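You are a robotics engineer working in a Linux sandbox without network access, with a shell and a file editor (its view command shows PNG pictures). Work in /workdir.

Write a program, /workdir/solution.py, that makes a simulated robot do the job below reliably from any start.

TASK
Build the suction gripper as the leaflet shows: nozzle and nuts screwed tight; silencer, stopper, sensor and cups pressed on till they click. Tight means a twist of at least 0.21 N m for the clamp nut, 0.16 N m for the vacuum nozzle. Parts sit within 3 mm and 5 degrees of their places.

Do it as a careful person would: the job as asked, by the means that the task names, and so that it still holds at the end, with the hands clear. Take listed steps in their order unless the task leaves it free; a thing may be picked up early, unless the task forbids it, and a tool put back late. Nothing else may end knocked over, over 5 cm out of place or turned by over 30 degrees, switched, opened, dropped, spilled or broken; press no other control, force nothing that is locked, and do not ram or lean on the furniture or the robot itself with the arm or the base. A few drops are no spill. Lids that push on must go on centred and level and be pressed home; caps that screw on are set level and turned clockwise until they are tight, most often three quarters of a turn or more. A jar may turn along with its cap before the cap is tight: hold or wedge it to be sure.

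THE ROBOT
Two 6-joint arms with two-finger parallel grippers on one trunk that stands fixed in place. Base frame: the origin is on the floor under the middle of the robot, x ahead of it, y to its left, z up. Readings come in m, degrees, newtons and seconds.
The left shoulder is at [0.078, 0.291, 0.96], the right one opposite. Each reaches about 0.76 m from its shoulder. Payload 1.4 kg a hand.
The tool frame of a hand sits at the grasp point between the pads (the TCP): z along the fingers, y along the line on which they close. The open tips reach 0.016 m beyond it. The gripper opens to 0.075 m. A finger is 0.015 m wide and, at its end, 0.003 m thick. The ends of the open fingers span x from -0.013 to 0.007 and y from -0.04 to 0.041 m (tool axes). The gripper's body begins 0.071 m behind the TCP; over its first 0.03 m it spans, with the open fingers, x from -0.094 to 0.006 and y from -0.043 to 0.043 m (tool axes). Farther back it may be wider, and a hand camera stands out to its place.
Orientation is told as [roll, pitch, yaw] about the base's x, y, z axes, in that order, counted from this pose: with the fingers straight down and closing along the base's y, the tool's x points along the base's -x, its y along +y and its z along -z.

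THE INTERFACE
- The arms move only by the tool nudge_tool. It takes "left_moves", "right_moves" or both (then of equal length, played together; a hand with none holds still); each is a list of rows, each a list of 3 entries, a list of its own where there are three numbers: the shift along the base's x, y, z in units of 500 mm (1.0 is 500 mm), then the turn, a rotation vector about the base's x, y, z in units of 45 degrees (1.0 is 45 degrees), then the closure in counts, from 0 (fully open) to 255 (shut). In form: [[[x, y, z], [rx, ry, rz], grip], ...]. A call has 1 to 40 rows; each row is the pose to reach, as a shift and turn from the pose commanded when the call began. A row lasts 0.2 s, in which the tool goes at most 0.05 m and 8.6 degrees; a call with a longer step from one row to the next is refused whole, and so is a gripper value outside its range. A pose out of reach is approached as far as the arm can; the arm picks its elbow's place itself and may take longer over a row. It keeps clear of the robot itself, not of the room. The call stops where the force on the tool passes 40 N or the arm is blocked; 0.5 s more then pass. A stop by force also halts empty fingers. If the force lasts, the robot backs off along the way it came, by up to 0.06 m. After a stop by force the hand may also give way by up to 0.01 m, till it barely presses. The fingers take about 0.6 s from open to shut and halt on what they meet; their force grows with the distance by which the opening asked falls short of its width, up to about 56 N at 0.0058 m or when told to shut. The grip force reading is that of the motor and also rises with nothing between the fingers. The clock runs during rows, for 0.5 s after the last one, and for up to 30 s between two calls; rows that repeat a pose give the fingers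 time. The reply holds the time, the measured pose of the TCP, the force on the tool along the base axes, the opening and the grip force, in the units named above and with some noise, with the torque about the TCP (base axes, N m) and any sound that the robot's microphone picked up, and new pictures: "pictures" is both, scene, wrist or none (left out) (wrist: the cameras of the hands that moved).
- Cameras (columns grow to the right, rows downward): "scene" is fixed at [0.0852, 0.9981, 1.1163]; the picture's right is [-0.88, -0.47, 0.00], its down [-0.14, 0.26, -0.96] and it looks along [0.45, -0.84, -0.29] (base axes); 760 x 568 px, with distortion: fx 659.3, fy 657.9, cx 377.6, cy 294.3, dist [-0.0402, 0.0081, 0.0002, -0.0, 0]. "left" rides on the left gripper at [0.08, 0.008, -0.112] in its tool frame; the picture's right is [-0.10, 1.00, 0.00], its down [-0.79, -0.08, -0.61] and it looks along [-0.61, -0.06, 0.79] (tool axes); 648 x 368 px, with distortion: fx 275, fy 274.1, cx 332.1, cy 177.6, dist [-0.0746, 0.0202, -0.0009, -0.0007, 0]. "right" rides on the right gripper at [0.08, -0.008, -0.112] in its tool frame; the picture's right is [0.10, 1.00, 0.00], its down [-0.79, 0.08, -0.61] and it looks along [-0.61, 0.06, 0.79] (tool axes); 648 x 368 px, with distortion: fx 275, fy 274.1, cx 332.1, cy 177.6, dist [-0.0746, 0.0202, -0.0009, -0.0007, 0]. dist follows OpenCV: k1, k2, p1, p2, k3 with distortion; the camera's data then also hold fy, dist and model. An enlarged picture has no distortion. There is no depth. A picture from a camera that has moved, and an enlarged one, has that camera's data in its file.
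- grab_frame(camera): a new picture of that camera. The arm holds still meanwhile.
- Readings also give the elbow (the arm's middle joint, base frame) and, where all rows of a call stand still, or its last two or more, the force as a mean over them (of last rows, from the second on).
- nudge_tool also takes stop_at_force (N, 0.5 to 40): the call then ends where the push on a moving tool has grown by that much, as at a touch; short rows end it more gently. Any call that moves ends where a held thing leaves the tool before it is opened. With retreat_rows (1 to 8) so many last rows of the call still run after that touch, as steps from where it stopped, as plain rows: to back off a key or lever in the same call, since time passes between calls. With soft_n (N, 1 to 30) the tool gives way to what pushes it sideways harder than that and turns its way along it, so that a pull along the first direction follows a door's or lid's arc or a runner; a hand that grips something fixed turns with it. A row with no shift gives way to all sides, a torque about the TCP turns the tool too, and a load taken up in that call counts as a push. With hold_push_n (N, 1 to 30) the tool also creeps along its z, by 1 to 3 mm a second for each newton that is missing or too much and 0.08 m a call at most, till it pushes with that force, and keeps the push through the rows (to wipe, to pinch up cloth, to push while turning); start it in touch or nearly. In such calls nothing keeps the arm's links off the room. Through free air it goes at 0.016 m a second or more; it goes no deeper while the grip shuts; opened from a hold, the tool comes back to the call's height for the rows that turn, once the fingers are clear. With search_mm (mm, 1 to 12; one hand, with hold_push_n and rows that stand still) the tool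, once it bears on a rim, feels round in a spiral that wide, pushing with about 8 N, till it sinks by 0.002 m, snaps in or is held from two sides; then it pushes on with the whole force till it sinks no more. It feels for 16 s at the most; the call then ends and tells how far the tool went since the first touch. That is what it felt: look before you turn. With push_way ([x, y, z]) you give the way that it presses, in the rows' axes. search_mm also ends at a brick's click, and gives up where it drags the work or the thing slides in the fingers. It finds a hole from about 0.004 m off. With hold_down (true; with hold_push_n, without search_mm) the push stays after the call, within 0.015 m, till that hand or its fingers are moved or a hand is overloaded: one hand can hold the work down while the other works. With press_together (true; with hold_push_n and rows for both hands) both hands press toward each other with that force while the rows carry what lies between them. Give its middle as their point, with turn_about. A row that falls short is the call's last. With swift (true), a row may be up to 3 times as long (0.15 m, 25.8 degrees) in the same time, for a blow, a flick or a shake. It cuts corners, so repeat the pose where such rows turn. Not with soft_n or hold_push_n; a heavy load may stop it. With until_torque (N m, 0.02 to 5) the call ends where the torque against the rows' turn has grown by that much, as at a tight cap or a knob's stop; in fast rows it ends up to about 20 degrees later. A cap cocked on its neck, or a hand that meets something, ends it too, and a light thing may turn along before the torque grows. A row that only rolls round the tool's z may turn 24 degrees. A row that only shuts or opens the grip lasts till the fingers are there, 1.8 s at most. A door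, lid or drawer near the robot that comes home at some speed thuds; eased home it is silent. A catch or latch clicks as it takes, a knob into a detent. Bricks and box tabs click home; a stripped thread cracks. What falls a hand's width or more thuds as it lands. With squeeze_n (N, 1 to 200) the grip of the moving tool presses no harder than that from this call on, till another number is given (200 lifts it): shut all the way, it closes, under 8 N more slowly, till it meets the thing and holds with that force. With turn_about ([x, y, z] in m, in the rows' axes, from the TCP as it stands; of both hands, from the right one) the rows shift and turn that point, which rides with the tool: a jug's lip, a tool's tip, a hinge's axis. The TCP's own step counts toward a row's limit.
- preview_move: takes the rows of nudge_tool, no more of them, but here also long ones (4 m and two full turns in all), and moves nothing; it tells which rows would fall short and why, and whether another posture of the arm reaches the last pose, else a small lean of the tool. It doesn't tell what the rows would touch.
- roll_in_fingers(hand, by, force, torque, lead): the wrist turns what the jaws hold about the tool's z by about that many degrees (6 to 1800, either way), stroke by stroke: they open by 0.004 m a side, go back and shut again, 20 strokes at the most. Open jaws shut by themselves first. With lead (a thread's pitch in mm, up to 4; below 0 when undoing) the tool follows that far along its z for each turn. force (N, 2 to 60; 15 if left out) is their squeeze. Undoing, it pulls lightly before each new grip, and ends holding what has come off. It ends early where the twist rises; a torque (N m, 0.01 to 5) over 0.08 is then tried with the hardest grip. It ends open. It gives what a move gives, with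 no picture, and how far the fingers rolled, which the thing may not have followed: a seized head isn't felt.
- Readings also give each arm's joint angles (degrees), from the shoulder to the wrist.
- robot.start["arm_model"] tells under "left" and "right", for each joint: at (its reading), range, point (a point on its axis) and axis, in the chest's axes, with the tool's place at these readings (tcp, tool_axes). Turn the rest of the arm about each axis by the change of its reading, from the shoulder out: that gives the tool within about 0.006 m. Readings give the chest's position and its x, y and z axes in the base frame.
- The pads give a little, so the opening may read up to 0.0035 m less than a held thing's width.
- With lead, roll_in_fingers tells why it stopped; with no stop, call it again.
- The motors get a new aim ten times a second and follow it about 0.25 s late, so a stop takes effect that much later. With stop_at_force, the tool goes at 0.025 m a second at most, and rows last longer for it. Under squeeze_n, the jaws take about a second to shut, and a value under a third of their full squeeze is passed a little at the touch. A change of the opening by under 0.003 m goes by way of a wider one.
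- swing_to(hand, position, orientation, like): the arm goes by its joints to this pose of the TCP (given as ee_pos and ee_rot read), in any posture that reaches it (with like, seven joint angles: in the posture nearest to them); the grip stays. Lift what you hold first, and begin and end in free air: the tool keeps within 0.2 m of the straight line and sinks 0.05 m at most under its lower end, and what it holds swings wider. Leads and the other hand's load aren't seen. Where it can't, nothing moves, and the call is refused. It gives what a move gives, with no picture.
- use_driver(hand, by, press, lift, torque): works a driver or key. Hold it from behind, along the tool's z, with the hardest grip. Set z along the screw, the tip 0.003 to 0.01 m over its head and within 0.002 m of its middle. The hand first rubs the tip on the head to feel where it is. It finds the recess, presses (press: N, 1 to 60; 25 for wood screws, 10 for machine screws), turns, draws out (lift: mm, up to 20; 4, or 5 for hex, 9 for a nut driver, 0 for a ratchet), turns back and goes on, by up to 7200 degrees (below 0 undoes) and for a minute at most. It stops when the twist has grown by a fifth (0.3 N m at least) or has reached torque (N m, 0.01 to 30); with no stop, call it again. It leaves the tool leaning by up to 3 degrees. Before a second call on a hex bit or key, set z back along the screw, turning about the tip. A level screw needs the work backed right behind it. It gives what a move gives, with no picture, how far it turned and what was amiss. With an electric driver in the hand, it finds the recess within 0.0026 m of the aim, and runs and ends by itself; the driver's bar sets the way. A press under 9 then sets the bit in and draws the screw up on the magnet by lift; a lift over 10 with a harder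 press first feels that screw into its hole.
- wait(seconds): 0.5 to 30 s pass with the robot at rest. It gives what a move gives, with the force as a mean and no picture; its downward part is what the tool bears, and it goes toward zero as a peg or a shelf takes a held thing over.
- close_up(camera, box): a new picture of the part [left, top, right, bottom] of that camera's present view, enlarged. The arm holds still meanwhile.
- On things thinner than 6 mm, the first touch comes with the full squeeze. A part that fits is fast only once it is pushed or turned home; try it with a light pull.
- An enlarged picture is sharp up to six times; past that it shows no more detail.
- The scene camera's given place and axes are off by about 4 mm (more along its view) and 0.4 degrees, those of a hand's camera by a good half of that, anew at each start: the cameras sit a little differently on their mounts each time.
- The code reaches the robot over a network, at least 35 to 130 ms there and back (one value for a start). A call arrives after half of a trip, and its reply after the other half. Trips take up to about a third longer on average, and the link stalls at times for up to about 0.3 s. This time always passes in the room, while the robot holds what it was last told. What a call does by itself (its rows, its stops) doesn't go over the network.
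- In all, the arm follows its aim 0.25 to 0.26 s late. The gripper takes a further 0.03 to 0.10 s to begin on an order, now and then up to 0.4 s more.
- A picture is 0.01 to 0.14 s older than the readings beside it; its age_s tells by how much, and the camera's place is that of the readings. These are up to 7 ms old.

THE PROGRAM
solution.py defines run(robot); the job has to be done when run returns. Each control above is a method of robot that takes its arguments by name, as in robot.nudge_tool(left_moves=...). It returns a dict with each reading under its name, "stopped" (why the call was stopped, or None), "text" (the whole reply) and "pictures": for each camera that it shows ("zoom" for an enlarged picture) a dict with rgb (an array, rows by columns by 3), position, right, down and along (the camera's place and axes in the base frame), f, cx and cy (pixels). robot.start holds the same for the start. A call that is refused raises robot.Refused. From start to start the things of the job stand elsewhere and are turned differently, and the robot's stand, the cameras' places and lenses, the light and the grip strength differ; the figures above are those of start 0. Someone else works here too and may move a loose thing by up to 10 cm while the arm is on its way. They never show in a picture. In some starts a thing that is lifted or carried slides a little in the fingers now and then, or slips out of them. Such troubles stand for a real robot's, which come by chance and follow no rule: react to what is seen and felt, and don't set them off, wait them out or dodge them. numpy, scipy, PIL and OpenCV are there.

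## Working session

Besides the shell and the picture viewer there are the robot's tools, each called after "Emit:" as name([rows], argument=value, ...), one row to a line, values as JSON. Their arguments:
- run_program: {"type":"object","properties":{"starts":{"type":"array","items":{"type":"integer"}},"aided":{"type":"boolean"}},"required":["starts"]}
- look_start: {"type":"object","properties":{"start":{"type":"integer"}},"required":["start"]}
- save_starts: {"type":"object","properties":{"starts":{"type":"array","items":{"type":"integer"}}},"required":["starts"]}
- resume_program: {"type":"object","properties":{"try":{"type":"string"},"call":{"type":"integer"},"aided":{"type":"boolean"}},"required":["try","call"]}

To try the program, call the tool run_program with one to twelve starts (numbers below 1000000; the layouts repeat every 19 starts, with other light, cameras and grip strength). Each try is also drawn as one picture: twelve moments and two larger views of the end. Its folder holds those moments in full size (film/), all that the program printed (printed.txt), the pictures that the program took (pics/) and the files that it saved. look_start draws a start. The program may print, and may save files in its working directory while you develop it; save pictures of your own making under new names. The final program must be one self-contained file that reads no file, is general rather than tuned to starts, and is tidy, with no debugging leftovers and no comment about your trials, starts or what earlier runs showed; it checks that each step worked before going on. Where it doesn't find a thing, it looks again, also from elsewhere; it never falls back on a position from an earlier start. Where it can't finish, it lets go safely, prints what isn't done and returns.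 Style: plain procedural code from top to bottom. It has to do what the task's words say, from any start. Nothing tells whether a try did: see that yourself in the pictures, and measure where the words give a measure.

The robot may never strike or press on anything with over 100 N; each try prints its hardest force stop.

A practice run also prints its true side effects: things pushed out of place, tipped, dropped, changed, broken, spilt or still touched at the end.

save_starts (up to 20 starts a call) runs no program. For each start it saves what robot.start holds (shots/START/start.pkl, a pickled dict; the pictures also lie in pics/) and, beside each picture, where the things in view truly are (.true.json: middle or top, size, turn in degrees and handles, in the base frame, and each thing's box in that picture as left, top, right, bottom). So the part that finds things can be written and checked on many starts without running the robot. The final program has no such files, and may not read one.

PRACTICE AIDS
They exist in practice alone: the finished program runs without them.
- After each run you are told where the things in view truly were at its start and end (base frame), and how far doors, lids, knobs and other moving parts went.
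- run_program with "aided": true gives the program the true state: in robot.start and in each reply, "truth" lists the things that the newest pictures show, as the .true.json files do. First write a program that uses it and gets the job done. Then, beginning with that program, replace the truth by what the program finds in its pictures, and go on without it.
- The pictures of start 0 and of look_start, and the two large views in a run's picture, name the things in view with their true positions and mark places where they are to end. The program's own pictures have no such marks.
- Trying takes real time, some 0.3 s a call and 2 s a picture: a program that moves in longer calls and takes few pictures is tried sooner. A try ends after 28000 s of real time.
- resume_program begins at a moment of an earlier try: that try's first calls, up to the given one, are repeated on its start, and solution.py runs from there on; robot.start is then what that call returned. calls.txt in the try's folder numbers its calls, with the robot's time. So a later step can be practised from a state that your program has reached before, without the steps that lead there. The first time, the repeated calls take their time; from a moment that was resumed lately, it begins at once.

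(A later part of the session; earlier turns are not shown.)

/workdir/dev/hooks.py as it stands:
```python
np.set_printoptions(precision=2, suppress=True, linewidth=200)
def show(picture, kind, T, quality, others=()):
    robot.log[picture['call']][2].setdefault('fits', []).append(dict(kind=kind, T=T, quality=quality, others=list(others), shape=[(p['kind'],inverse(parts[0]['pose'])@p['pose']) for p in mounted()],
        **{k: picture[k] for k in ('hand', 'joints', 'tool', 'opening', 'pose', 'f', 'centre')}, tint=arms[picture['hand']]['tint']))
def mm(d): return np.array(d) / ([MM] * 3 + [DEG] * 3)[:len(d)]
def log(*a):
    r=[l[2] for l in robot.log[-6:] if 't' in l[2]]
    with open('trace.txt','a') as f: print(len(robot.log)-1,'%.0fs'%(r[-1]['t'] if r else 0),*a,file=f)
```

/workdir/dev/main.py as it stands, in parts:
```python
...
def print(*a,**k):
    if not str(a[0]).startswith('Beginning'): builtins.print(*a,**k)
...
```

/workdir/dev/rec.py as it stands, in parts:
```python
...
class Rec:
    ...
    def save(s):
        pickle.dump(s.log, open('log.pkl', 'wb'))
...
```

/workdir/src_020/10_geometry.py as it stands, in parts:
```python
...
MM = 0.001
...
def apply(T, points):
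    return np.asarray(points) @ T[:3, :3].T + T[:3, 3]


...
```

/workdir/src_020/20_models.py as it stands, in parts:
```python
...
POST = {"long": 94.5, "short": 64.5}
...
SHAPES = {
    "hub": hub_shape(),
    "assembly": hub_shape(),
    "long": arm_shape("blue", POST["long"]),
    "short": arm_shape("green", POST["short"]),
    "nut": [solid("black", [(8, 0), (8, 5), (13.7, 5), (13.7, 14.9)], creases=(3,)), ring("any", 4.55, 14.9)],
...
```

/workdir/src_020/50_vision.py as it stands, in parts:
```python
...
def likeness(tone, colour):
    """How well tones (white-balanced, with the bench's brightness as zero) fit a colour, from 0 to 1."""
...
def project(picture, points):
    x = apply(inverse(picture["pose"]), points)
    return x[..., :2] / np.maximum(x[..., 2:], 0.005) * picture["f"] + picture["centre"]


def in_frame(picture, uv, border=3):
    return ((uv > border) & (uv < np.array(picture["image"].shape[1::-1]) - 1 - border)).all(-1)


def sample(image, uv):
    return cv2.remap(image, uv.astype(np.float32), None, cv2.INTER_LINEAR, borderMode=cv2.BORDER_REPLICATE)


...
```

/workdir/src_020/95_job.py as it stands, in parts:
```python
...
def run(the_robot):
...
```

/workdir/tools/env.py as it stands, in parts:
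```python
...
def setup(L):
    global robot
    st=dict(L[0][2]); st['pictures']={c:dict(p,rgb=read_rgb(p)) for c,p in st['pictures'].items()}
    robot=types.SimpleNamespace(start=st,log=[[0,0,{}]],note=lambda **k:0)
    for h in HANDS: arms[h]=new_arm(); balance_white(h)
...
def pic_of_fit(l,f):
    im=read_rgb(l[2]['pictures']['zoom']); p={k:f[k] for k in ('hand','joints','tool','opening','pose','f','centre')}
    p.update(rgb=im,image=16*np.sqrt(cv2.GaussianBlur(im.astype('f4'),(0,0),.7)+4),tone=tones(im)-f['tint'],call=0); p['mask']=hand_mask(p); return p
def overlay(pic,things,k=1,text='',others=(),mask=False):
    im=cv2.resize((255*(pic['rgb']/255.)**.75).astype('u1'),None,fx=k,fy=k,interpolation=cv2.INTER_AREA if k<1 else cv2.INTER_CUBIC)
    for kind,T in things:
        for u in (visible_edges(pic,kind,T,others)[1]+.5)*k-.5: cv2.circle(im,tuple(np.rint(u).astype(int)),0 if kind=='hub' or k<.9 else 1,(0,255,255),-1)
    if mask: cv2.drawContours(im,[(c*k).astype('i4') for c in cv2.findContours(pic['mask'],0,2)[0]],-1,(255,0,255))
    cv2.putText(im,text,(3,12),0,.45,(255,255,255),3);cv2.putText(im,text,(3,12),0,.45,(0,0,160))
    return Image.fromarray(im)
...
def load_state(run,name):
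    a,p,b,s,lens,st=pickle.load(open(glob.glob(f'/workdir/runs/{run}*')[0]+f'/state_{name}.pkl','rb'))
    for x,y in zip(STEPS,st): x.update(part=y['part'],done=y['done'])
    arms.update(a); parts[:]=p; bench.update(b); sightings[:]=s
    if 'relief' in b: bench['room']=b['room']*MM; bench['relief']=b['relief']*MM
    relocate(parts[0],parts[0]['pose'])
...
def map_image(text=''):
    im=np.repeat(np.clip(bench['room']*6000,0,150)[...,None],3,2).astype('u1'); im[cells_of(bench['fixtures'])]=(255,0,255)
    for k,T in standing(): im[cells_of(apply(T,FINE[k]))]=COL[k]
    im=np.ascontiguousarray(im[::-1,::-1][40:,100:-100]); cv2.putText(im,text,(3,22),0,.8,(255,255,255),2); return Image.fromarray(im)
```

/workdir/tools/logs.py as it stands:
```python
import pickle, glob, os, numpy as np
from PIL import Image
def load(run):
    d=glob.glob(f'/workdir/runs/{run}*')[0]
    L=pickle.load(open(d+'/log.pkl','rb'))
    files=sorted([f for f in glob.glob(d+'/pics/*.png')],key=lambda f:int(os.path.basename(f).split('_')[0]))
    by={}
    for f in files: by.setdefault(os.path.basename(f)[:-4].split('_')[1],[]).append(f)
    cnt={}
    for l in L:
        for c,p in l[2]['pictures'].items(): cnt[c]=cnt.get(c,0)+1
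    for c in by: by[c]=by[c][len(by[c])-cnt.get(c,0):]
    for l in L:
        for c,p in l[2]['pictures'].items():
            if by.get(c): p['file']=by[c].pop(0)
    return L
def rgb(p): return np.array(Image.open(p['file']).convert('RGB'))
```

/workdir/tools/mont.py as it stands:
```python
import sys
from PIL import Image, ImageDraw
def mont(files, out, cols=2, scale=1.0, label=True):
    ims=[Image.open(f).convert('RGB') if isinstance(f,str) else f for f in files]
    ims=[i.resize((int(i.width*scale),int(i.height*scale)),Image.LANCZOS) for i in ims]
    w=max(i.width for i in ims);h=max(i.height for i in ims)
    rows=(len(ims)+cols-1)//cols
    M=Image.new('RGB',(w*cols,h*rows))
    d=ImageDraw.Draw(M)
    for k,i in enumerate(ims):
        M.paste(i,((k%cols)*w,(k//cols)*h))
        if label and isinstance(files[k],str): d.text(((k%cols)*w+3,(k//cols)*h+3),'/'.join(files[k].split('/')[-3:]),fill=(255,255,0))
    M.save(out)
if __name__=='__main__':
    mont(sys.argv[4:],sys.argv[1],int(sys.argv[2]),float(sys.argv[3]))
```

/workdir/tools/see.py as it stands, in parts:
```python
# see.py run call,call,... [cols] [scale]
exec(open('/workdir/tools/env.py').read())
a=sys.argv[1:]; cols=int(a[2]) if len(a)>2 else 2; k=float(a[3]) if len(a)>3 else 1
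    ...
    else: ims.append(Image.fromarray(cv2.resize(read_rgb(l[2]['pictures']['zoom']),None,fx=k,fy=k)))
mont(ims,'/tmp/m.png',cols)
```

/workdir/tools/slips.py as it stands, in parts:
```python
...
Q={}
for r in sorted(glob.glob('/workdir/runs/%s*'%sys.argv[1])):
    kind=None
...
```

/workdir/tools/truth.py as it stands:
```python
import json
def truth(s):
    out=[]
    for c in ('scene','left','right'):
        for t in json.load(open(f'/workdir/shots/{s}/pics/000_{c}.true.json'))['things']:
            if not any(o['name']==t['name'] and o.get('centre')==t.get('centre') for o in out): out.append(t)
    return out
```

```bash
cd /workdir; awk '$1>=170 && $1<=190' runs/020_start31/trace.txt | cut -c1-110; cat > tools/multi.py <<'EOF'
# multi.py run:call,run:call ... cols scale [crop]  (suffix r = raw)
exec(open('/workdir/tools/env.py').read())
a=sys.argv[1:]; cols=int(a[1]); k=float(a[2]); ims=[]; cache={}
for it in a[0].split(','):
    if ':' in it: run,it=it.split(':')
    raw=it.endswith('r'); i=int(it.rstrip('r'))
    if run not in cache: cache={run:load_log(run.replace('s','_start'))}
    l=cache[run][i]; F=l[2].get('fits')
    if F and not raw:
        for f in F:
            if f.get('shape'): SHAPES['assembly']=SHAPES['hub']+[dict(p,frame=T@p['frame']) for kk,T in f['shape'] for p in SHAPES[kk]]
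        im=overlay(pic_of_fit(l,F[0]),[(f['kind'],f['T']) for f in F[-2:]],k,'',F[-1]['others']); t='%s:%d '%(run[3:],i)+' '.join('%.2f'%f['quality'] for f in F[-2:])
    else: im=Image.fromarray(cv2.resize(read_rgb(l[2]['pictures']['zoom']),None,fx=k,fy=k,interpolation=cv2.INTER_AREA)); t='%s:%d'%(run[3:],i)
    im=np.array(im)
    if len(a)>3: w=int(im.shape[0]*float(a[3])/2); im=np.ascontiguousarray(im[:,im.shape[1]//2-w:im.shape[1]//2+w])
    cv2.putText(im,t,(3,12),0,.45,(255,255,255),3);cv2.putText(im,t,(3,12),0,.45,(0,0,160)); ims.append(Image.fromarray(im))
mont(ims,'/tmp/m.png',cols)
EOF
python3 tools/multi.py 020s31:186,186r,020s33:1059,1059r,020s27:1210,020s36:203,1269,020s30:248 4 0.85 1
```

```text
171 356s   seen short 0.64 [-0.08  0.03  1.31  0.01  0.08 -0.07]
172 357s == checkpoint 1
172 357s pick nozzle [ 0.36 -0.12  0.74] {'hand': 'left', 'lean': 0, 'rank': 0} 1.4
175 364s   seen nozzle 0.80 [ 0.31 -4.59  0.87 -0.07  0.03  0.01]
177 366s   seen nozzle 0.53 [-0.25 -0.31  1.02 -0.01  0.01  3.34]
182 375s   width 26.4 [ 0.63  0.4  -0.13  0.05  0.49  0.06]
185 380s   seen assembly 0.85 [ 0.12 -0.61  0.11  0.01  0.01 -0.15]
186 380s   in hand 0.41 [ 3.14  0.48  0.09 -0.09 -4.24 -0.02]
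189 386s   in hand 0.50 [ 8.28 -1.24  4.29  0.12 32.28 -0.14]
190 386s   aim 0.80 [-0.43  0.05 -0.06  0.03  0.03  0.08]
```

View /tmp/m.png

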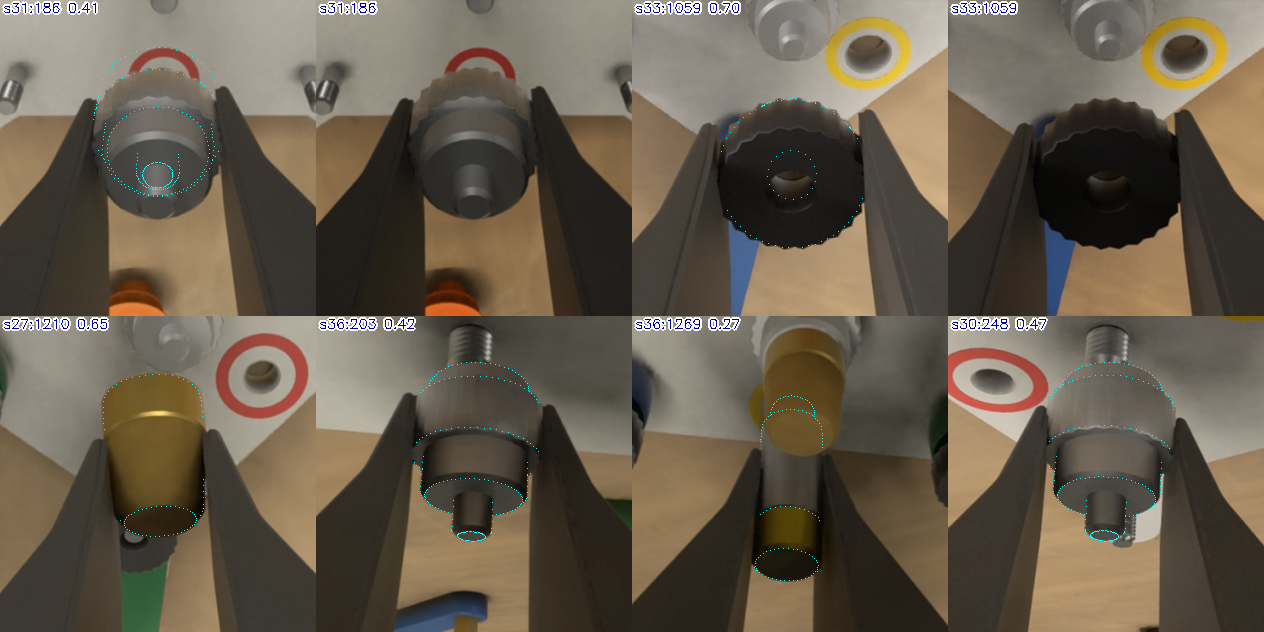

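```bash
cd /workdir; awk '$1>=255 && $1<=420' runs/020_start22/trace.txt | grep -v "  seen" | uniq -f2 | cut -c1-70 | head -60; python3 tools/multi.py 020s22:328,332,333,356 2 0.9
```

```text
257 542s   twists [0.04 0.04 0.09 0.1  0.12 0.18 0.17 0.21 0.26 0.26 0
262 550s == checkpoint 2
262 550s pick long [0.46 0.31 0.74] {'hand': 'left', 'lean': 0, 'rank'
274 573s   width 25.2 [ 0.22 -0.26  0.92  0.08 -0.36  0.02]
277 577s   in hand 0.61 [-0.13  0.05  0.47 -0.01  0.24  0.24]
280 585s   in hand 0.61 [ 0.23  0.19 -0.59 -0.13  0.12 -0.  ]
281 585s   aim 0.62 [-1.1  -0.22 -0.11 -0.02  0.01 -0.35]
285 590s   aim 0.63 [-0.29 -0.23 -0.1  -0.02  0.01 -0.01]
286 592s   from [0. 0. 0.]
286 592s   at [ 1.56 -0.93 30.34 -0.24  0.11  0.03]
287 594s   at [-1.9   0.16 15.22  0.37  1.26  0.02]
288 597s   at [-0.56 -0.69 -0.16 -0.11  0.35 -0.01]
295 608s   inspect long 0.64 [-0.04  0.32 -0.05  0.01  0.   -0.25]
296 611s == checkpoint 3
296 611s bring long to [0.44 0.3 ] 100 cost 12.1
296 611s pick long [0.6  0.15 0.74] {'hand': 'left', 'lean': 28, 'rank
308 633s   width 24.9 [-1.14  0.26  1.91  0.5   0.27  0.08]
311 642s   in hand 0.41 [-1.11  0.27  0.23  0.05  0.96  0.06]
318 654s pick long [0.44 0.3  0.74] {'hand': 'left', 'lean': 0, 'rank'
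326 671s   width 25.2 [-0.25 -0.56  0.94  0.02 -0.12 -0.32]
329 675s   in hand 0.55 [ 1.12 -0.09  0.42  0.02  0.73  0.52]
332 681s   in hand 0.57 [-0.34 -0.21  0.01 -0.01 -0.9  -0.07]
333 681s   aim 0.46 [-0.65  0.78  0.   -0.01  0.01  0.09]
348 702s   aim 0.47 [-0.86 -0.76  0.03  0.01  0.   -0.06]
351 707s   from [0. 0. 0.]
351 707s   at [ 1.56 -1.72 30.56 -0.09  0.31  0.08]
352 710s   at [ 0.46 -0.57 26.21  0.36  0.66  0.07]
353 714s   at [ 0.58 -1.58 26.33 -0.12 -0.13  0.85]
356 717s   in hand 0.61 [ 0.8  -0.07 -0.69 -0.   -0.74  0.08]
357 717s   aim 0.44 [ 0.46 -0.43 -0.03 -0.02  0.02 -0.48]
368 732s   aim 0.45 [-0.97  0.24 -0.   -0.01  0.01  0.23]
378 747s   from [ 0.03 -0.06 -0.09]
378 747s   at [ 1.6  -1.46 30.4  -0.18  0.26  0.12]
379 750s   at [ 0.26 -0.71 26.87  0.15  0.62  0.04]
380 754s   at [ 0.52 -1.84 27.09 -0.26 -0.19  0.86]
383 757s   in hand 0.62 [ 0.02  0.05 -0.17  0.04 -0.25 -0.03]
384 757s   aim 0.43 [ 1.04  0.22  0.01 -0.01  0.02  0.23]
388 762s   aim 0.45 [ 0.03  0.18  0.02 -0.    0.01  0.07]
390 765s   from [-0.1   1.27  0.57]
390 765s   at [ 1.1  -0.01 30.27 -0.09 -0.21 -0.15]
391 768s   at [-0.14  0.78 26.92  0.27  0.18 -0.17]
392 772s   at [ 0.44 -0.11 27.17 -0.31 -0.2   0.83]
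395 775s   in hand 0.63 [-0.01 -0.05 -0.12  0.    0.05  0.05]
396 775s   aim 0.46 [-0.91 -0.97  0.03  0.01 -0.01 -0.17]
399 779s   aim 0.47 [ 1.39  1.3  -0.05 -0.02  0.03 -0.33]
400 780s   from [ 0.58 -0.6   0.62]
400 780s   at [ 1.75 -1.96 30.64 -0.18 -0.1  -0.05]
401 783s   at [ 0.64 -1.36 26.96  0.19  0.24 -0.08]
402 787s   at [ 1.23 -2.05 27.3  -0.23 -0.2   1.04]
405 790s   in hand 0.61 [-0.02  0.11  0.06  0.05 -0.05 -0.04]
406 790s   aim 0.48 [-1.16 -0.72  0.01 -0.    0.01  0.18]
413 800s   aim 0.47 [ 1.11  0.82 -0.03 -0.02  0.03 -0.15]
416 804s   from [-1.74  0.71  0.66]
416 804s   at [ 0.02 -1.09 31.84 -0.26 -0.16  0.  ]
417 807s   at [-1.46  0.03 27.25  0.29  0.37 -0.07]
418 811s   at [-0.97 -0.83 27.34 -0.22 -0.2   0.83]
```

View /tmp/m.png

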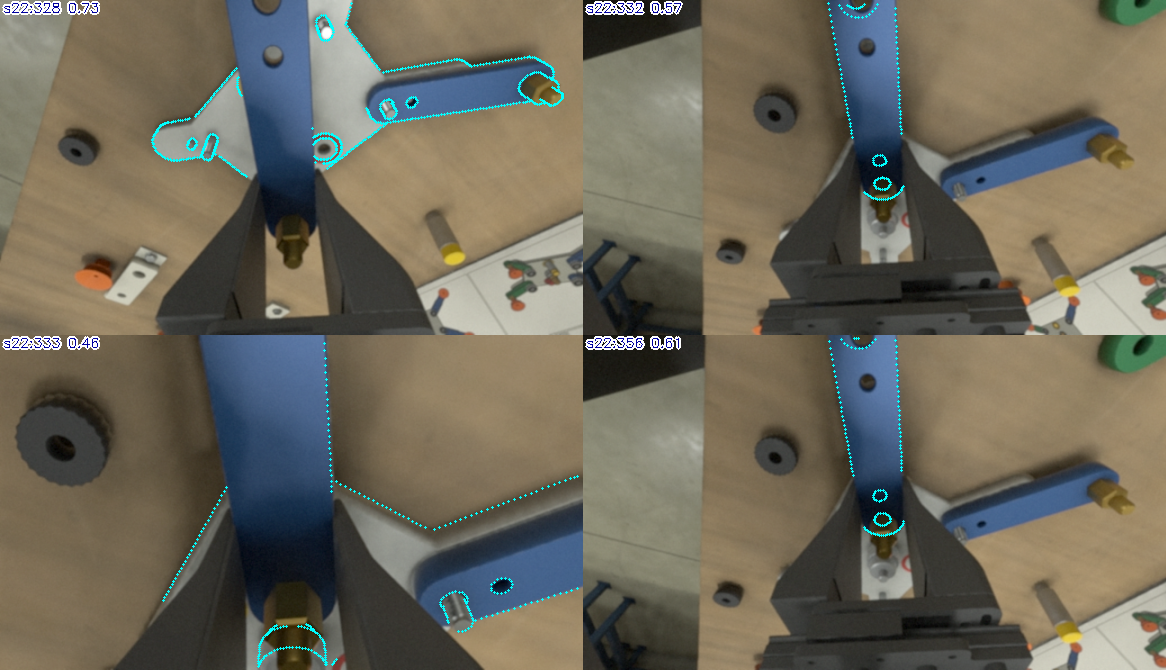

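```bash
cd /workdir; grep -h "try long\|try short" runs/020_start*/trace.txt | awk '{print $4,$NF}' | sort | awk '{a[$1]=a[$1]" "$2} END{for(k in a) print k,a[k]}'; grep "try long" runs/020_start22/trace.txt;  awk '$1>=296 && $1<=326' runs/020_start22/trace.txt | grep "seen" | cut -c1-80; for s in 26:silencer 30:sensor 35:stopper; do grep "${s#*:}" runs/020_start${s%:*}/trace.txt | uniq -f2 | head -9 | cut -c1-120; done; cat tools/mock.py; cat src/45_travel.py
```

```text
short  0.61 0.62 0.62 0.63 0.64 0.65 0.65 0.66 0.67 0.67 0.69 0.69 0.69 0.71 0.71 0.73 0.73 0.73 0.74 0.75 0.76 0.76 0.77 0.78 0.79 0.79 0.80 0.84
long  0.24 0.25 0.27 0.31 0.31 0.35 0.38 0.43 0.45 0.45 0.45 0.46 0.49 0.56 0.65 0.66 0.70 0.70 0.71 0.71 0.73 0.73 0.75 0.76 0.77 0.77 0.77 0.78 0.78 0.78 0.79 0.80 0.85 0.86 0.88
70 147s   try long [0.5  0.31 0.75] 0.77 
72 151s   try long [0.6  0.1  0.75] 0.45 
75 160s   try long [ 0.73 -0.59  0.75] 0.24 
78 169s   try long [0.6  0.1  0.75] 0.45 
81 178s   try long [ 0.75 -0.48  0.75] 0.31 
299 619s   seen long 0.54 [-1.28 -0.16 -1.36  0.19  0.05  0.08]
301 622s   seen long 0.49 [ 0.1   2.27 -1.15  0.09  0.02 -0.04]
318 654s   seen long 0.47 [-0.9  -0.87  0.78  0.18  0.03 -0.17]
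322 664s   seen long 0.74 [-0.33  5.64  0.87  0.03  0.01  0.61]
324 666s   seen long 0.69 [0.03 0.56 0.18 0.02 0.01 0.08]
102 213s patches silencer [0.55 0.53 0.45 0.43 0.33 0.15 0.14 0.12]
104 218s   try silencer [ 0.72 -0.05  0.75] 0.88 
1343 2615s TROUBLE no hand can take the silencer
1355 2645s end ['silencer', 'stopper', 'sensor', 'cup', 'cup', 'cup', 'cup']
86 183s patches sensor [0.38 0.34 0.19 0.16]
88 187s   try sensor [ 0.5  -0.11  0.75] 0.65 lying
1344 2640s TROUBLE no hand can take the sensor
1356 2680s end ['sensor', 'cup', 'cup', 'cup', 'cup']
90 190s patches stopper [0.63]
92 196s   try stopper [ 0.71 -0.28  0.76] 0.79 
1357 2668s bring stopper to [ 0.5 -0.3] -20 cost 10.5
1357 2668s pick stopper [ 0.71 -0.28  0.74] {'hand': 'right', 'lean': 40, 'rank': 0} 4.6
1361 2679s   seen stopper 0.74 [ 0.77  0.15 -1.49 -0.07 -0.11  1.04]
1363 2682s   seen stopper 0.01 [ 0.04 -0.03 -0.09  0.   -0.    0.  ]
1365 2685s   seen stopper 0.05 [22.95 33.36 -0.13  0.02  0.01 -0.  ]
1367 2689s   seen stopper 0.03 [-0.26 34.88  0.01  0.   -0.    0.  ]
1370 2695s   seen stopper 0.07 [24.83 34.52  0.01  0.01  0.    0.01]
# mock.py run state : runs the planner offline with perfect motion and vision
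exec(open('/workdir/tools/env.py').read())
run_,name=sys.argv[1:3]
L=load_log(run_); setup(L); load_state(run_,name)
if run_=='017':
    parts[:]=[p for p in parts if p.get('quality',1)>.62]; blank=np.zeros(MAP.shape[:2],np.uint8); bench.update(bare=blank.copy(),seen=blank.copy(),relief=blank)
    J={h:arms[h]['joints'] for h in HANDS}; pics=[pic_at(L,i) for i,l in enumerate(L) if l[2].get('overview')]
    for p in pics: bench['bare']|=(plan_view(p,'wood',0)[0]>.5).astype('u1')
    chart_bench(pics); STEPS[0].update(part=parts[0],done=True)
    for s in sightings: s['miss']=1
    for p in parts:
        if p['kind']=='nozzle': p['pose']=flat_pose(.73,-.34)
LAG=LAG*0; LAG_PER_BURDEN=LAG_PER_BURDEN*0; TIGHT={k:-1 for k in TIGHT}
for h in HANDS: arms[h]['command']=arms[h]['joints']
robot.Refused=type('R',(Exception,),{}); worst=[1,'']
def play(hand,commands,**o):
    a=arms[hand]; a['parked']=False
    a['command']=a['joints']=np.array(commands[-1]); a['opening']=.02 if a['grip']==255 else .075*(1-a['grip']/255)
def anchor(h,q): arms[h].update(command=q,joints=q,adrift=False)
def snap(*a): return dict(call=0)
def show(*a): pass
def refine(p,k,T,*a,**kw):
    return (shifted(T,-UP*5*MM) if k in TIGHT and sys._getframe(1).f_code.co_name=='inspect' else T),.9
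def locate(p,k,G,*a,**kw): return G[0],.9
def press(*a): sounds.append('snap')
t0=time.time()
def log(*a):
    if not str(a[0]).startswith(' '): print('%3.0f'%(time.time()-t0),*a)
exec(os.environ.get('PRE',''))
build(); print(open_steps()); map_image().save('/tmp/m.png')


# ---------------------------------------------------------------- keeping clear

SAFE = BENCH + 0.09
CELL = 0.002
MAP = lattice(0.1 + CELL * np.arange(450), -0.85 + CELL * np.arange(850)).reshape(450, 850, 2)


def cells_of(points):
    cells = np.clip(np.rint((points[..., :2] - MAP[0, 0]) / CELL), 0, np.array(MAP.shape[:2]) - 1).astype(int)
    return cells[..., 0], cells[..., 1]


def room_at(points):
    """How far points on the bench are from its edge and from what is fixed on it."""
    return bench["room"][cells_of(points)]


def altitude(points):
    """The least height of each set of points, counted lower where something tall stands under them."""
    return (points[..., 2] - bench["relief"][cells_of(points)]).min(-1)


def box_edges(x, y, z, step):
    axes = [np.linspace(a, b, int(abs(b - a) / step) + 2) for a, b in (x, y, z)]
    points = np.stack(np.meshgrid(*axes), -1).reshape(-1, 3)
    return points[((points == points.min(0)) | (points == points.max(0))).any(1)] * MM


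def finger_cloud(opening):
    points = []
    for z in (15.5, 12, 8, 3, -3, -10, -18, -27, -38, -50, -62):
        far = np.interp(-z, [-15.5, -2, 9, 28, 62], [-3, -14, -23, -37, -60])
        thick = np.interp(-z, [-15.5, 13, 50, 62], [2.7, 7.3, 23.4, 29])
        points += [finger_point(x, t, z, side, opening) for x in np.linspace(far, 7.3, 4) for t in (0, thick) for side in (-1, 1)]
    return np.array(points)


BODY = {hand: np.vstack([box_edges((-94, 6), (-52, 52), (-68, -100), 22), box_edges((-80, -8), (-36, 36), (-125, -200), 30),
                         box_edges((62, 104), (8 * SIDE[hand] - 22, 8 * SIDE[hand] + 22), (-100, -140), 15),
                         box_edges((0, 50), (-8, 8), (-118, -128), 20)]) for hand in HANDS}


def hand_cloud(hand, opening, load=None):
    """Points on a hand, and on what it holds: (kind, pose in the tool's frame)."""
    held = [apply(load[1], COARSE[load[0]])] if load else []
    return np.vstack([finger_cloud(opening), BODY[hand], *held])


def present_cloud(hand):
    part = arms[hand]["load"]
    return hand_cloud(hand, arms[hand]["opening"], part and (part["kind"], part["in hand"]))


def standing(*left_out):
    """Kind and pose of all parts that rest somewhere."""
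    return [(part["kind"], part["pose"]) for part in parts
            if part["state"] not in ("held", "lost") and not any(part is other for other in left_out)]


def obstacles(*left_out):
    return cKDTree(np.vstack([bench["fixtures"]] + [apply(T, FINE[kind]) for kind, T in standing(*left_out)]))


def clearance(poses, cloud, tree, enough=0.02):
    """For each pose, how near a cloud of points comes to the obstacles."""
    points = apply_each(poses, cloud)
    near = points[..., 2] < tree.maxes[2] + enough
    distance = np.full(near.shape, enough)
    distance[near] = np.minimum(tree.query(points[near], distance_upper_bound=enough)[0], enough)
    return distance.min(1)


def raised(hand, q, rise):
    """Motor angles that put the tool higher, leaning it no more than the joints require."""
    if rise <= 0:
        return q
    T = shifted(tool_pose(hand, q), UP * rise)
    across = np.cross(unit((T[:3, 3] - BASE[hand]) * [1, 1, 0]), UP)
    leans = np.arange(-30, 61, 2) * DEG
    options, room = solve(hand, np.array([nudged(T, np.r_[0, 0, 0, across * lean]) for lean in leans]))
    return np.clip(options[np.argmin(np.abs(leans) - 30 * np.minimum(room, 0))], LOWEST, HIGHEST)


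def above(hand, T, rise):
    return tool_pose(hand, raised(hand, solve(hand, T)[0], rise))


def travel(hand, goal, safe=SAFE, speed=1.0):
    """Goes up to a safe height, across, and down to the goal."""
    arm, cloud = arms[hand], present_cloud(hand)

    def depth(q):
        return safe - altitude(apply(tool_pose(hand, q), cloud))

    def climb(q):
        return [raised(hand, q, depth(q) * share) for share in np.linspace(0, 1, 6)]

    if arm["adrift"] and depth(arm["joints"]) > -0.04:
        follow(hand, climb(arm["joints"]) + [raised(hand, arm["joints"], depth(arm["joints"]) + 0.05)], 0.5, free=False)
    if arm["adrift"]:
        anchor(hand, np.clip(arm["joints"], LOWEST, HIGHEST))
    up, down = climb(arm["joints"]), climb(np.clip(solve(hand, goal)[0], LOWEST, HIGHEST))[::-1]
    follow(hand, up + [raised(hand, q, depth(q)) for q in np.linspace(up[-1], down[0], 12)] + down, speed)


def park(hand):
    """Folds an arm away to its own side."""
    if not arms[hand]["parked"]:
        travel(hand, tool_pose(hand, np.array([35 * SIDE[hand], 8, 105, 60, 0, 0]) * DEG))
        arms[hand]["parked"] = True


def viewpoint(hand, target, distance=0.22, lean=0, roll=0, safe=SAFE):
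    """The tool pose nearest to these wishes (degrees) from which the hand's camera sees the target beyond the fingertips."""
    seat = camera_seat(hand, arms[hand]["calibration"])
    heading = bearing(hand, target)
    choices = np.array([(d, a, b) for d in distance + np.arange(0, 0.3, 0.02) for a in lean + np.arange(-30, 51, 5) for b in (roll, roll / 2)])
    poses = np.array([pose(target, hand_axes(heading, a * DEG) @ turn(UP * b * DEG)) @ pose(-apply(seat, [0, -0.3 * d, 0.95 * d])) for d, a, b in choices])
    points = apply_each(poses, present_cloud(hand))
    room = np.minimum(solve(hand, poses)[1] - 3 * DEG, 10 * np.minimum(altitude(points) - safe, own_clearance(points)))
    cost = np.abs(choices - [distance, lean, roll]) @ [300, 1, 0.5] + 1e3 * (room < 0) * (1 - room)
    return poses[cost.argmin()]


def own_clearance(points):
    """How far each set of points stays from the robot's platform."""
    return np.maximum(points[..., 0] - 0.16, points[..., 2] - 0.93).min(-1)
```

```bash
cd /workdir; grep "try long" runs/020_start*/trace.txt | awk '$NF>0.4 && $NF<0.6' | cut -c10-90; awk '$1>=1370 && $1<=1380' runs/020_start35/trace.txt | cut -c1-100 | uniq -f2;  python3 tools/multi.py 020s22:72,322,020s35:1361,1380,020s30:88,020s26:104 3 0.66; cp /tmp/m.png /tmp/m1.png; cat > /tmp/a.py <<'EOF'
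exec(open('/workdir/tools/env.py').read())
ims=[]
for r,s in (('020_start26','10'),('020_start30','12'),('020_start35','11')):
    load_state(r,s); ims.append(map_image(r).resize((433,273)))
a=Image.open('/tmp/m1.png'); c=Image.new('RGB',(1300,a.height+273)); c.paste(a,(0,0))
for i,m in enumerate(ims): c.paste(m,(433*i,a.height))
c.save('/tmp/m.png')
EOF
python3 /tmp/a.py
```

```text
start22/trace.txt:72 151s   try long [0.6  0.1  0.75] 0.45 
start22/trace.txt:78 169s   try long [0.6  0.1  0.75] 0.45 
start26/trace.txt:75 155s   try long [0.72 0.34 0.75] 0.45 
start26/trace.txt:77 158s   try long [0.72 0.34 0.75] 0.56 
start27/trace.txt:70 146s   try long [0.4  0.4  0.75] 0.43 
start27/trace.txt:74 152s   try long [0.4  0.4  0.75] 0.49 
start31/trace.txt:73 151s   try long [0.32 0.61 0.75] 0.46 
1370 2695s   seen stopper 0.07 [24.83 34.52  0.01  0.01  0.    0.01]
1370 2695s TROUBLE the stopper is no longer where it was
1377 2708s patches stopper [0.64]
1379 2712s   try stopper [ 0.73 -0.36  0.76] 0.86 lying
1379 2712s stand [0.4 0.1] -98 cost 0.0 []
1380 2714s == checkpoint 11
1380 2714s TROUBLE no hand can take the stopper
1380 2714s stand [0.4 0.1] -98 cost 0.0 []Traceback (most recent call last):
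  File "/workdir/tools/multi.py", line 13, in <module>
    else: im=Image.fromarray(cv2.resize(read_rgb(l[2]['pictures']['zoom']),None,fx=k,fy=k,interpolation=cv2.INTER_AREA)); t='%s:%d'%(run[3:],i)
                                                 ~~~~~~~~~~~~~~~~^^^^^^^^
KeyError: 'zoom'
```

View /tmp/m.png

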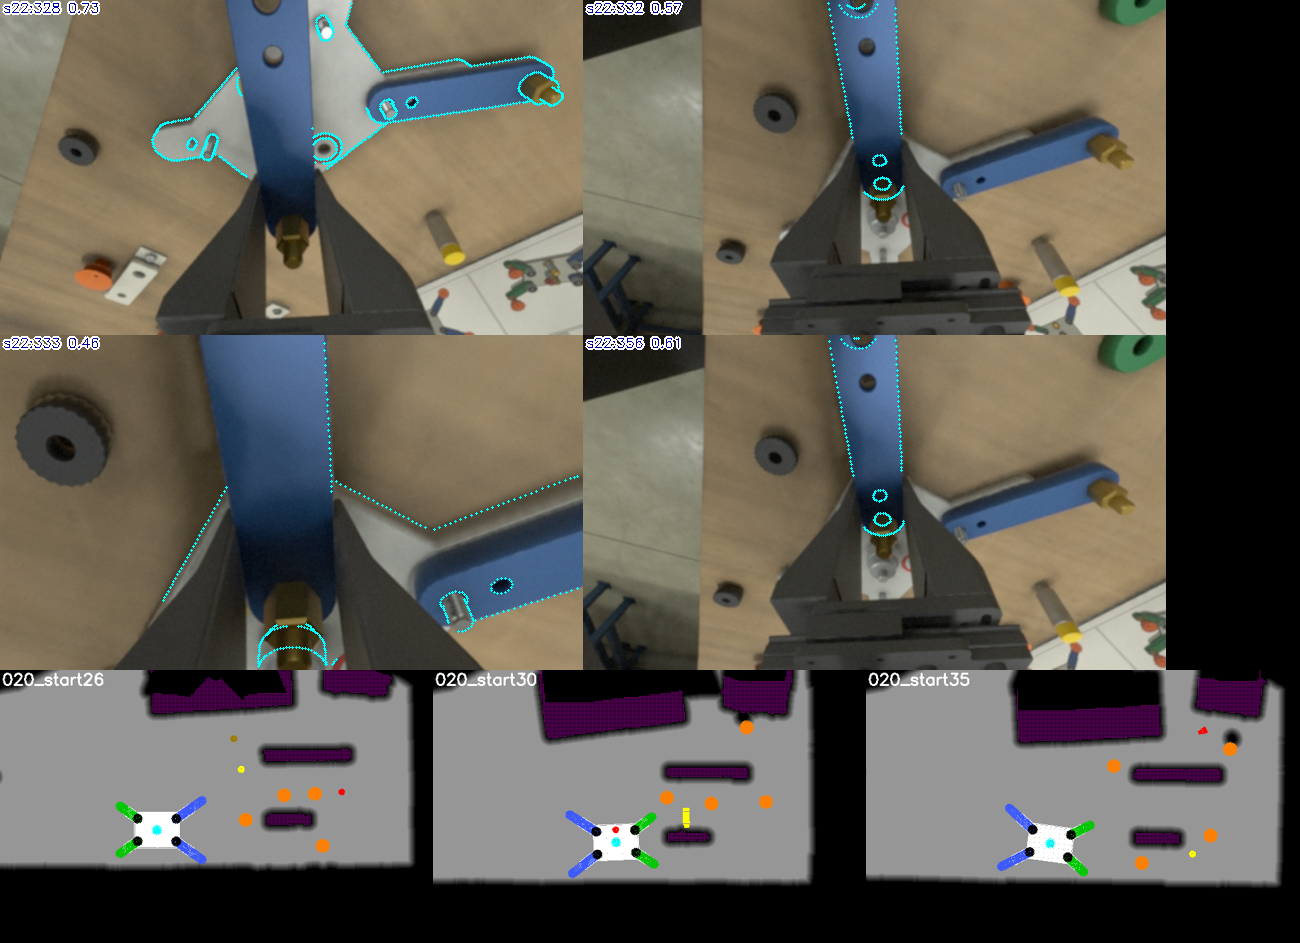

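```bash
cd /workdir; python3 tools/multi.py 020s22:72,322,020s26:77,020s27:74,020s35:1361,1379 3 0.66
```

```text
(no output)
```

View /tmp/m.png

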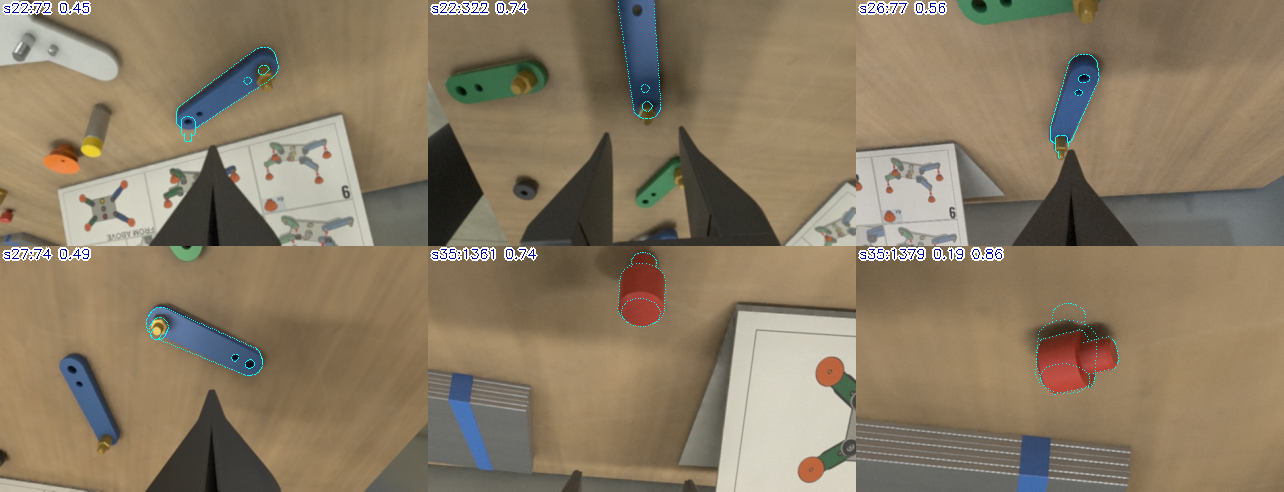

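```bash
cd /workdir; sed -n 1,94p src/50_vision.py; sed -n 76,153p src/20_models.py
```

```text
# ---------------------------------------------------------------- pictures

# Hue and its half range (degrees), and the least saturation, in the plane of log(red / green) and log(green / blue).
HUES = {"red": (8, 21, 0.5), "orange": (44, 15, 0.68), "brass": (70, 11, 0.55), "yellow": (85, 9, 0.62),
        "green": (140, 35, 0.22), "blue": (-135, 40, 0.18)}
ROUGHNESS = {"nut": 0.3 * MM, "nozzle": 0.25 * MM, "long": 0.18 * MM, "short": 0.18 * MM}
FINGER_SHADOW = [(7.3, 0, 15), (7.3, 2.7, 15), (7.7, 7.3, -13), (7.7, 23.5, -50), (7, 30, -62), (-45, 30, -66), (-62, 0, -64),
                 (-37, 0, -28), (-18, 0, -1), (-3, 0, 15.5)]


def ramp(x, low, high):
    return np.clip((x - low) / (high - low), 0, 1)


def tones(rgb):
    light = np.log(cv2.GaussianBlur(rgb.astype(np.float32), (0, 0), 0.9) + 8)
    return np.dstack([light[..., 0] - light[..., 1], light[..., 1] - light[..., 2], light.max(2)])


def likeness(tone, colour):
    """How well tones (white-balanced, with the bench's brightness as zero) fit a colour, from 0 to 1."""
    a, b, value = tone[..., 0], tone[..., 1], tone[..., 2]
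    strength = np.hypot(a, b)
    if colour in HUES:
        hue, spread, least = HUES[colour]
        return ramp(np.abs(wrapped(np.arctan2(b, a) - hue * DEG)) / DEG, spread + 4, spread - 4) * ramp(strength, 0.8 * least, 1.2 * least)
    if colour == "wood":
        return ramp(np.hypot((a - 0.18) / 0.075, (b - 0.29) / 0.15), 1.2, 0.8) * ramp(value, -1.3, -0.9)
    if colour == "black":
        return ramp(strength, 0.36, 0.2) * ramp(value, -0.3, -0.6)
    if colour == "any":
        return np.ones_like(a)
    return ramp(strength, 0.31, 0.17) * ramp(value, -1.0, -0.5)


def balance_white(hand):
    """The gripper's body, always in view, is neutral grey."""
    tone = tones(robot.start["pictures"][hand]["rgb"])
    tint = np.median(tone[325:345, 250:450], axis=(0, 1))
    wood = likeness((tone - tint) * [1, 1, 0], "wood") > 0.9
    arms[hand]["tint"] = np.array([tint[0], tint[1], np.median(tone[wood, 2]) if wood.any() else 5], np.float32)


def project(picture, points):
    x = apply(inverse(picture["pose"]), points)
    return x[..., :2] / np.maximum(x[..., 2:], 0.005) * picture["f"] + picture["centre"]


def in_frame(picture, uv, border=3):
    return ((uv > border) & (uv < np.array(picture["image"].shape[1::-1]) - 1 - border)).all(-1)


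def sample(image, uv):
    return cv2.remap(image, uv.astype(np.float32), None, cv2.INTER_LINEAR, borderMode=cv2.BORDER_REPLICATE)


def hand_mask(picture):
    """Where the hand's own fingers (1) and body (2) stand in its picture."""
    mask = np.zeros(picture["image"].shape[:2], np.uint8)
    opening = picture["opening"]
    areas = [(1, [finger_point(*p, side, opening) for p in FINGER_SHADOW]) for side in (-1, 1)]
    wide = max(0.06, opening / 2 + 0.031)
    areas.append((2, [[0.006, -wide, -0.062], [0.006, wide, -0.062], [0.006, wide, -0.13], [0.006, -wide, -0.13]]))
    for label, corners in areas:
        uv = project(picture, apply(picture["tool"], corners)).astype(np.int32)
        cv2.fillPoly(mask, [uv], label)
        cv2.polylines(mask, [uv], True, label, int(4 + picture["f"] / 60))
    return mask


def develop(hand, shot, q, opening):
    tool = tool_pose(hand, q)
    calibration = arms[hand]["calibration"]
    picture = dict(hand=hand, joints=q, tool=tool, opening=opening, pose=tool @ camera_seat(hand, calibration),
                   f=shot["f"] * (1 + calibration[15]), centre=np.array([shot["cx"], shot["cy"]]),
                   image=16 * np.sqrt(cv2.GaussianBlur(shot["rgb"].astype(np.float32), (0, 0), 0.7) + 4),
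                   tone=tones(shot["rgb"]) - arms[hand]["tint"])
    picture["mask"] = hand_mask(picture)
    picture["rgb"] = shot["rgb"]; picture["call"] = len(robot.log) - 1  #dbg
    return picture


def snap(hand, target=None, size=None):
    """A picture from a hand's camera: all of its view, or as much as shows that size round the target."""
    lens, arm = robot.start["pictures"][hand], arms[hand]
    whole = np.array(lens["rgb"].shape[1::-1], float)
    middle, half = whole / 2, whole / 2
    if target is not None:
        x = apply(inverse(tool_pose(hand) @ camera_seat(hand, arm["calibration"])), target)
        x[2] = max(x[2], 0.02)
        slope = x[:2] / x[2]
        half = whole / 2 * np.clip(size * lens["f"] * norm(x) / x[2] ** 2 / whole[1], 1 / 6, 1)
    height = points[..., 2]
    return (height > z[0] + margin) & (height < z[-1] - margin) & (away < np.interp(height, z, r) - margin)


def hidden(points, eye, things):
    """Which points the things, a list of (kind, pose), hide from the eye."""
    out = np.zeros(len(points), bool)
    for kind, T in things:
        for part in SHAPES[kind]:
            r, z = part["profile"].T
            if len(z) < 2:
                continue
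            back = inverse(T @ part["frame"])
            start = apply(back, points)
            way = unit(apply(back, eye) - start) + 1e-9
            size = part["half"] + r.max()
            a, b = (np.r_[-size, z[0]] - start) / way, (np.r_[size, z[-1]] - start) / way
            near, far = np.maximum(np.minimum(a, b).max(1), 0), np.maximum(a, b).min(1)
            hit = np.flatnonzero((far > near) & ~out)
            along = near[hit, None] + (far - near)[hit, None] * np.linspace(0.02, 0.98, 25)
            out[hit] = inside(part, start[hit, None] + way[hit, None] * along[..., None], 0.12 * MM).any(1)
    return out


def outline(kind, eye):
    """Points on the edges that a part shows to an eye (both in the part's frame): place, tangent, outward way, colour."""
    rows, colours = [], []
    for part in SHAPES[kind]:
        profile, core, out = part["profile"], part["core"], part["out"]
        seen_from = apply(inverse(part["frame"]), eye)
        rings = core + profile[:, :1, None] * out + profile[:, 1:, None] * UP
        slopes = np.vstack([[1, 0], unit(np.diff(profile, axis=0)), [-1, 0]])
        normals = slopes[:, 1:, None] * out - slopes[:, :1, None] * UP
        found = []
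        for i, points in enumerate(rings):
            sight = unit(seen_from - points)
            below, above = (sight * normals[i]).sum(1), (sight * normals[i + 1]).sum(1)
            convex = slopes[i, 0] * slopes[i + 1, 1] - slopes[i, 1] * slopes[i + 1, 0] > 0
            rim = (below * above < 0) & convex
            keep = rim | ((above > 0.1) & (i in part["creases"]))
            outward = np.where(rim[:, None], normals[i] + normals[i + 1], out if i == len(rings) - 1 else -UP)
            found.append(np.stack([points, np.cross(UP, out), outward], 1)[keep])
            length = norm(profile[min(i + 1, len(profile) - 1)] - profile[i])
            if length > 2 * MM and profile[i, 0] > MM:
                for j in np.flatnonzero(above * np.roll(above, 1) < 0):
                    w = above[j] / (above[j] - above[j - 1])
                    low, high, normal = ((1 - w) * v[j] + w * v[j - 1] for v in (points, rings[i + 1], normals[i + 1]))
                    n = int(length / (1.2 * MM))
                    found.append(np.array([[low + (high - low) * (k + 0.5) / n, unit(high - low), normal] for k in range(n)]))
        found = np.concatenate(found) @ part["frame"][:3, :3].T
        found[:, 0] += part["frame"][:3, 3]
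        if part["half"].any():
            for neighbour in SHAPES[kind]:
                if neighbour is not part and neighbour["half"].any():
                    found = found[~inside(neighbour, apply(inverse(neighbour["frame"]), found[:, 0]), -MM)]
        rows.append(found)
        colours += [part["colour"]] * len(found)
    return np.concatenate(rows), np.array(colours)


def surface(kind, step):
    """Points spread over a part, about a step apart."""
    points = []
    for part in SHAPES[kind]:
        profile = part["profile"]
        if len(profile) > 1:
            profile = np.vstack([[0, profile[0, 1]], profile, [0, profile[-1, 1]]])
            along = np.r_[0, np.cumsum(norm(np.diff(profile, axis=0)))]
            r, z = (np.interp(np.r_[along, np.arange(0, along[-1], step)], along, v)[:, None, None] for v in profile.T)
            hx, hy = part["half"]
            lid = [[x, y, profile[-1, 1]] for x in np.arange(-hx, hx + 1e-9, step) for y in np.arange(-hy, hy + 1e-9, step)]
            points.append(apply(part["frame"], np.vstack([(part["core"] + r * part["out"] + z * UP).reshape(-1, 3), lid])))
    points = np.vstack(points)
    return points[np.unique(np.floor(points / step), axis=0, return_index=True)[1]]


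FINE = {kind: surface(kind, 2 * MM) for kind in SHAPES}
COARSE = {kind: surface(kind, 7 * MM) for kind in SHAPES}
```

```bash
cd /workdir; cat dev/hooks.py | head -20; cat > tools/harvest.py <<'EOF'
# harvest.py runprefix : collects all logged fits (with jpeg pictures) into /tmp/fits_<prefix>.pkl
exec(open('/workdir/tools/env.py').read())
out=[]
for r in sorted(glob.glob('/workdir/runs/%s*'%sys.argv[1])):
    n=os.path.basename(r); L=load_log(n); T={}
    for l in open(r+'/trace.txt'):
        w=l.split()
        if len(w)>2 and w[2] in('seen','in','aim','inspect','try') : T[int(w[0])]=w[2]
    for i,l in enumerate(L):
        if l[2].get('fits') and i in T: out.append((n.replace('_start','s'),i,T[i],[0,0,dict(pictures=l[2]['pictures'],fits=l[2]['fits'])]))
pickle.dump(out,open('/tmp/fits_%s.pkl'%sys.argv[1],'wb')); print(len(out))
EOF
python3 tools/harvest.py 020; cat > /tmp/a.py <<'EOF'
exec(open('/workdir/tools/env.py').read())
D=pickle.load(open('/tmp/fits_020.pkl','rb')); R=[]
for n,i,what,l in D:
    f=l[2]['fits'][-1]
    if f['kind'] in POST and what in('try','seen') and f['quality']>.4:
        p=pic_of_fit(l,f); v=[]
        for x in (POST[f['kind']],0):
            uv=project(p,apply(f['T'],np.array([[[x,y,z] for y in(-3,0,3) for z in range(18,31,3)]])*MM))
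            v.append((likeness(sample(p['tone'],uv),'brass')*in_frame(p,uv)).mean())
        R.append((what,*v))
        if v[0]-v[1]<.3 and what=='try' or v[1]>.1: print(n,i,what,'%.2f'%f['quality'],np.round(v,2))
print(len(R),np.percentile([r[1] for r in R if r[0]=='try'],[5,25,50]))
EOF
python3 /tmp/a.py | head -50
```

```text
np.set_printoptions(precision=2, suppress=True, linewidth=200)
def show(picture, kind, T, quality, others=()):
    robot.log[picture['call']][2].setdefault('fits', []).append(dict(kind=kind, T=T, quality=quality, others=list(others), shape=[(p['kind'],inverse(parts[0]['pose'])@p['pose']) for p in mounted()],
        **{k: picture[k] for k in ('hand', 'joints', 'tool', 'opening', 'pose', 'f', 'centre')}, tint=arms[picture['hand']]['tint']))
def mm(d): return np.array(d) / ([MM] * 3 + [DEG] * 3)[:len(d)]
def log(*a):
    r=[l[2] for l in robot.log[-6:] if 't' in l[2]]
    with open('trace.txt','a') as f: print(len(robot.log)-1,'%.0fs'%(r[-1]['t'] if r else 0),*a,file=f)
3588
020s22 72 try 0.45 [0. 1.]
020s22 78 try 0.45 [0. 1.]
020s22 299 seen 0.54 [0. 1.]
020s22 301 seen 0.49 [0. 1.]
020s22 318 seen 0.47 [0.   0.99]
020s22 322 seen 0.74 [0.   0.92]
020s22 324 seen 0.69 [0.   0.85]
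020s22 496 seen 0.73 [0.   0.94]
020s22 500 seen 0.74 [0.   0.91]
020s22 502 seen 0.66 [0.   0.83]
020s22 675 seen 0.73 [0.   0.92]
020s22 679 seen 0.74 [0.  0.9]
020s22 681 seen 0.67 [0.   0.82]
020s22 865 seen 0.69 [0.   0.94]
020s22 869 seen 0.73 [0.   0.96]
020s22 871 seen 0.66 [0.   0.82]
020s22 1103 seen 0.72 [0.   0.93]
020s22 1107 seen 0.72 [0.   0.92]
020s22 1109 seen 0.68 [0.   0.85]
020s22 1248 seen 0.73 [0.   0.94]
020s22 1252 seen 0.72 [0.   0.94]
020s22 1254 seen 0.65 [0.   0.84]
020s22 1439 seen 0.71 [0.   0.93]
020s22 1443 seen 0.75 [0.   0.91]
020s22 1445 seen 0.68 [0.   0.88]
020s22 1610 seen 0.69 [0.   0.91]
020s22 1614 seen 0.72 [0.   0.93]
020s22 1616 seen 0.66 [0.   0.88]
020s22 1791 seen 0.72 [0.   0.93]
020s22 1795 seen 0.73 [0.   0.92]
020s22 1797 seen 0.68 [0.   0.84]
020s22 1974 seen 0.71 [0.   0.91]
020s22 1978 seen 0.71 [0.   0.93]
020s22 1980 seen 0.65 [0.   0.87]
020s22 2167 seen 0.70 [0.   0.92]
020s22 2171 seen 0.71 [0.   0.96]
020s22 2173 seen 0.63 [0.   0.86]
020s22 2363 seen 0.71 [0.   0.94]
020s22 2367 seen 0.71 [0.   0.95]
020s22 2369 seen 0.63 [0.   0.91]
020s22 2569 seen 0.72 [0.   0.95]
020s31 73 try 0.46 [0.   0.92]
258 [0.48 0.89 0.95]
```

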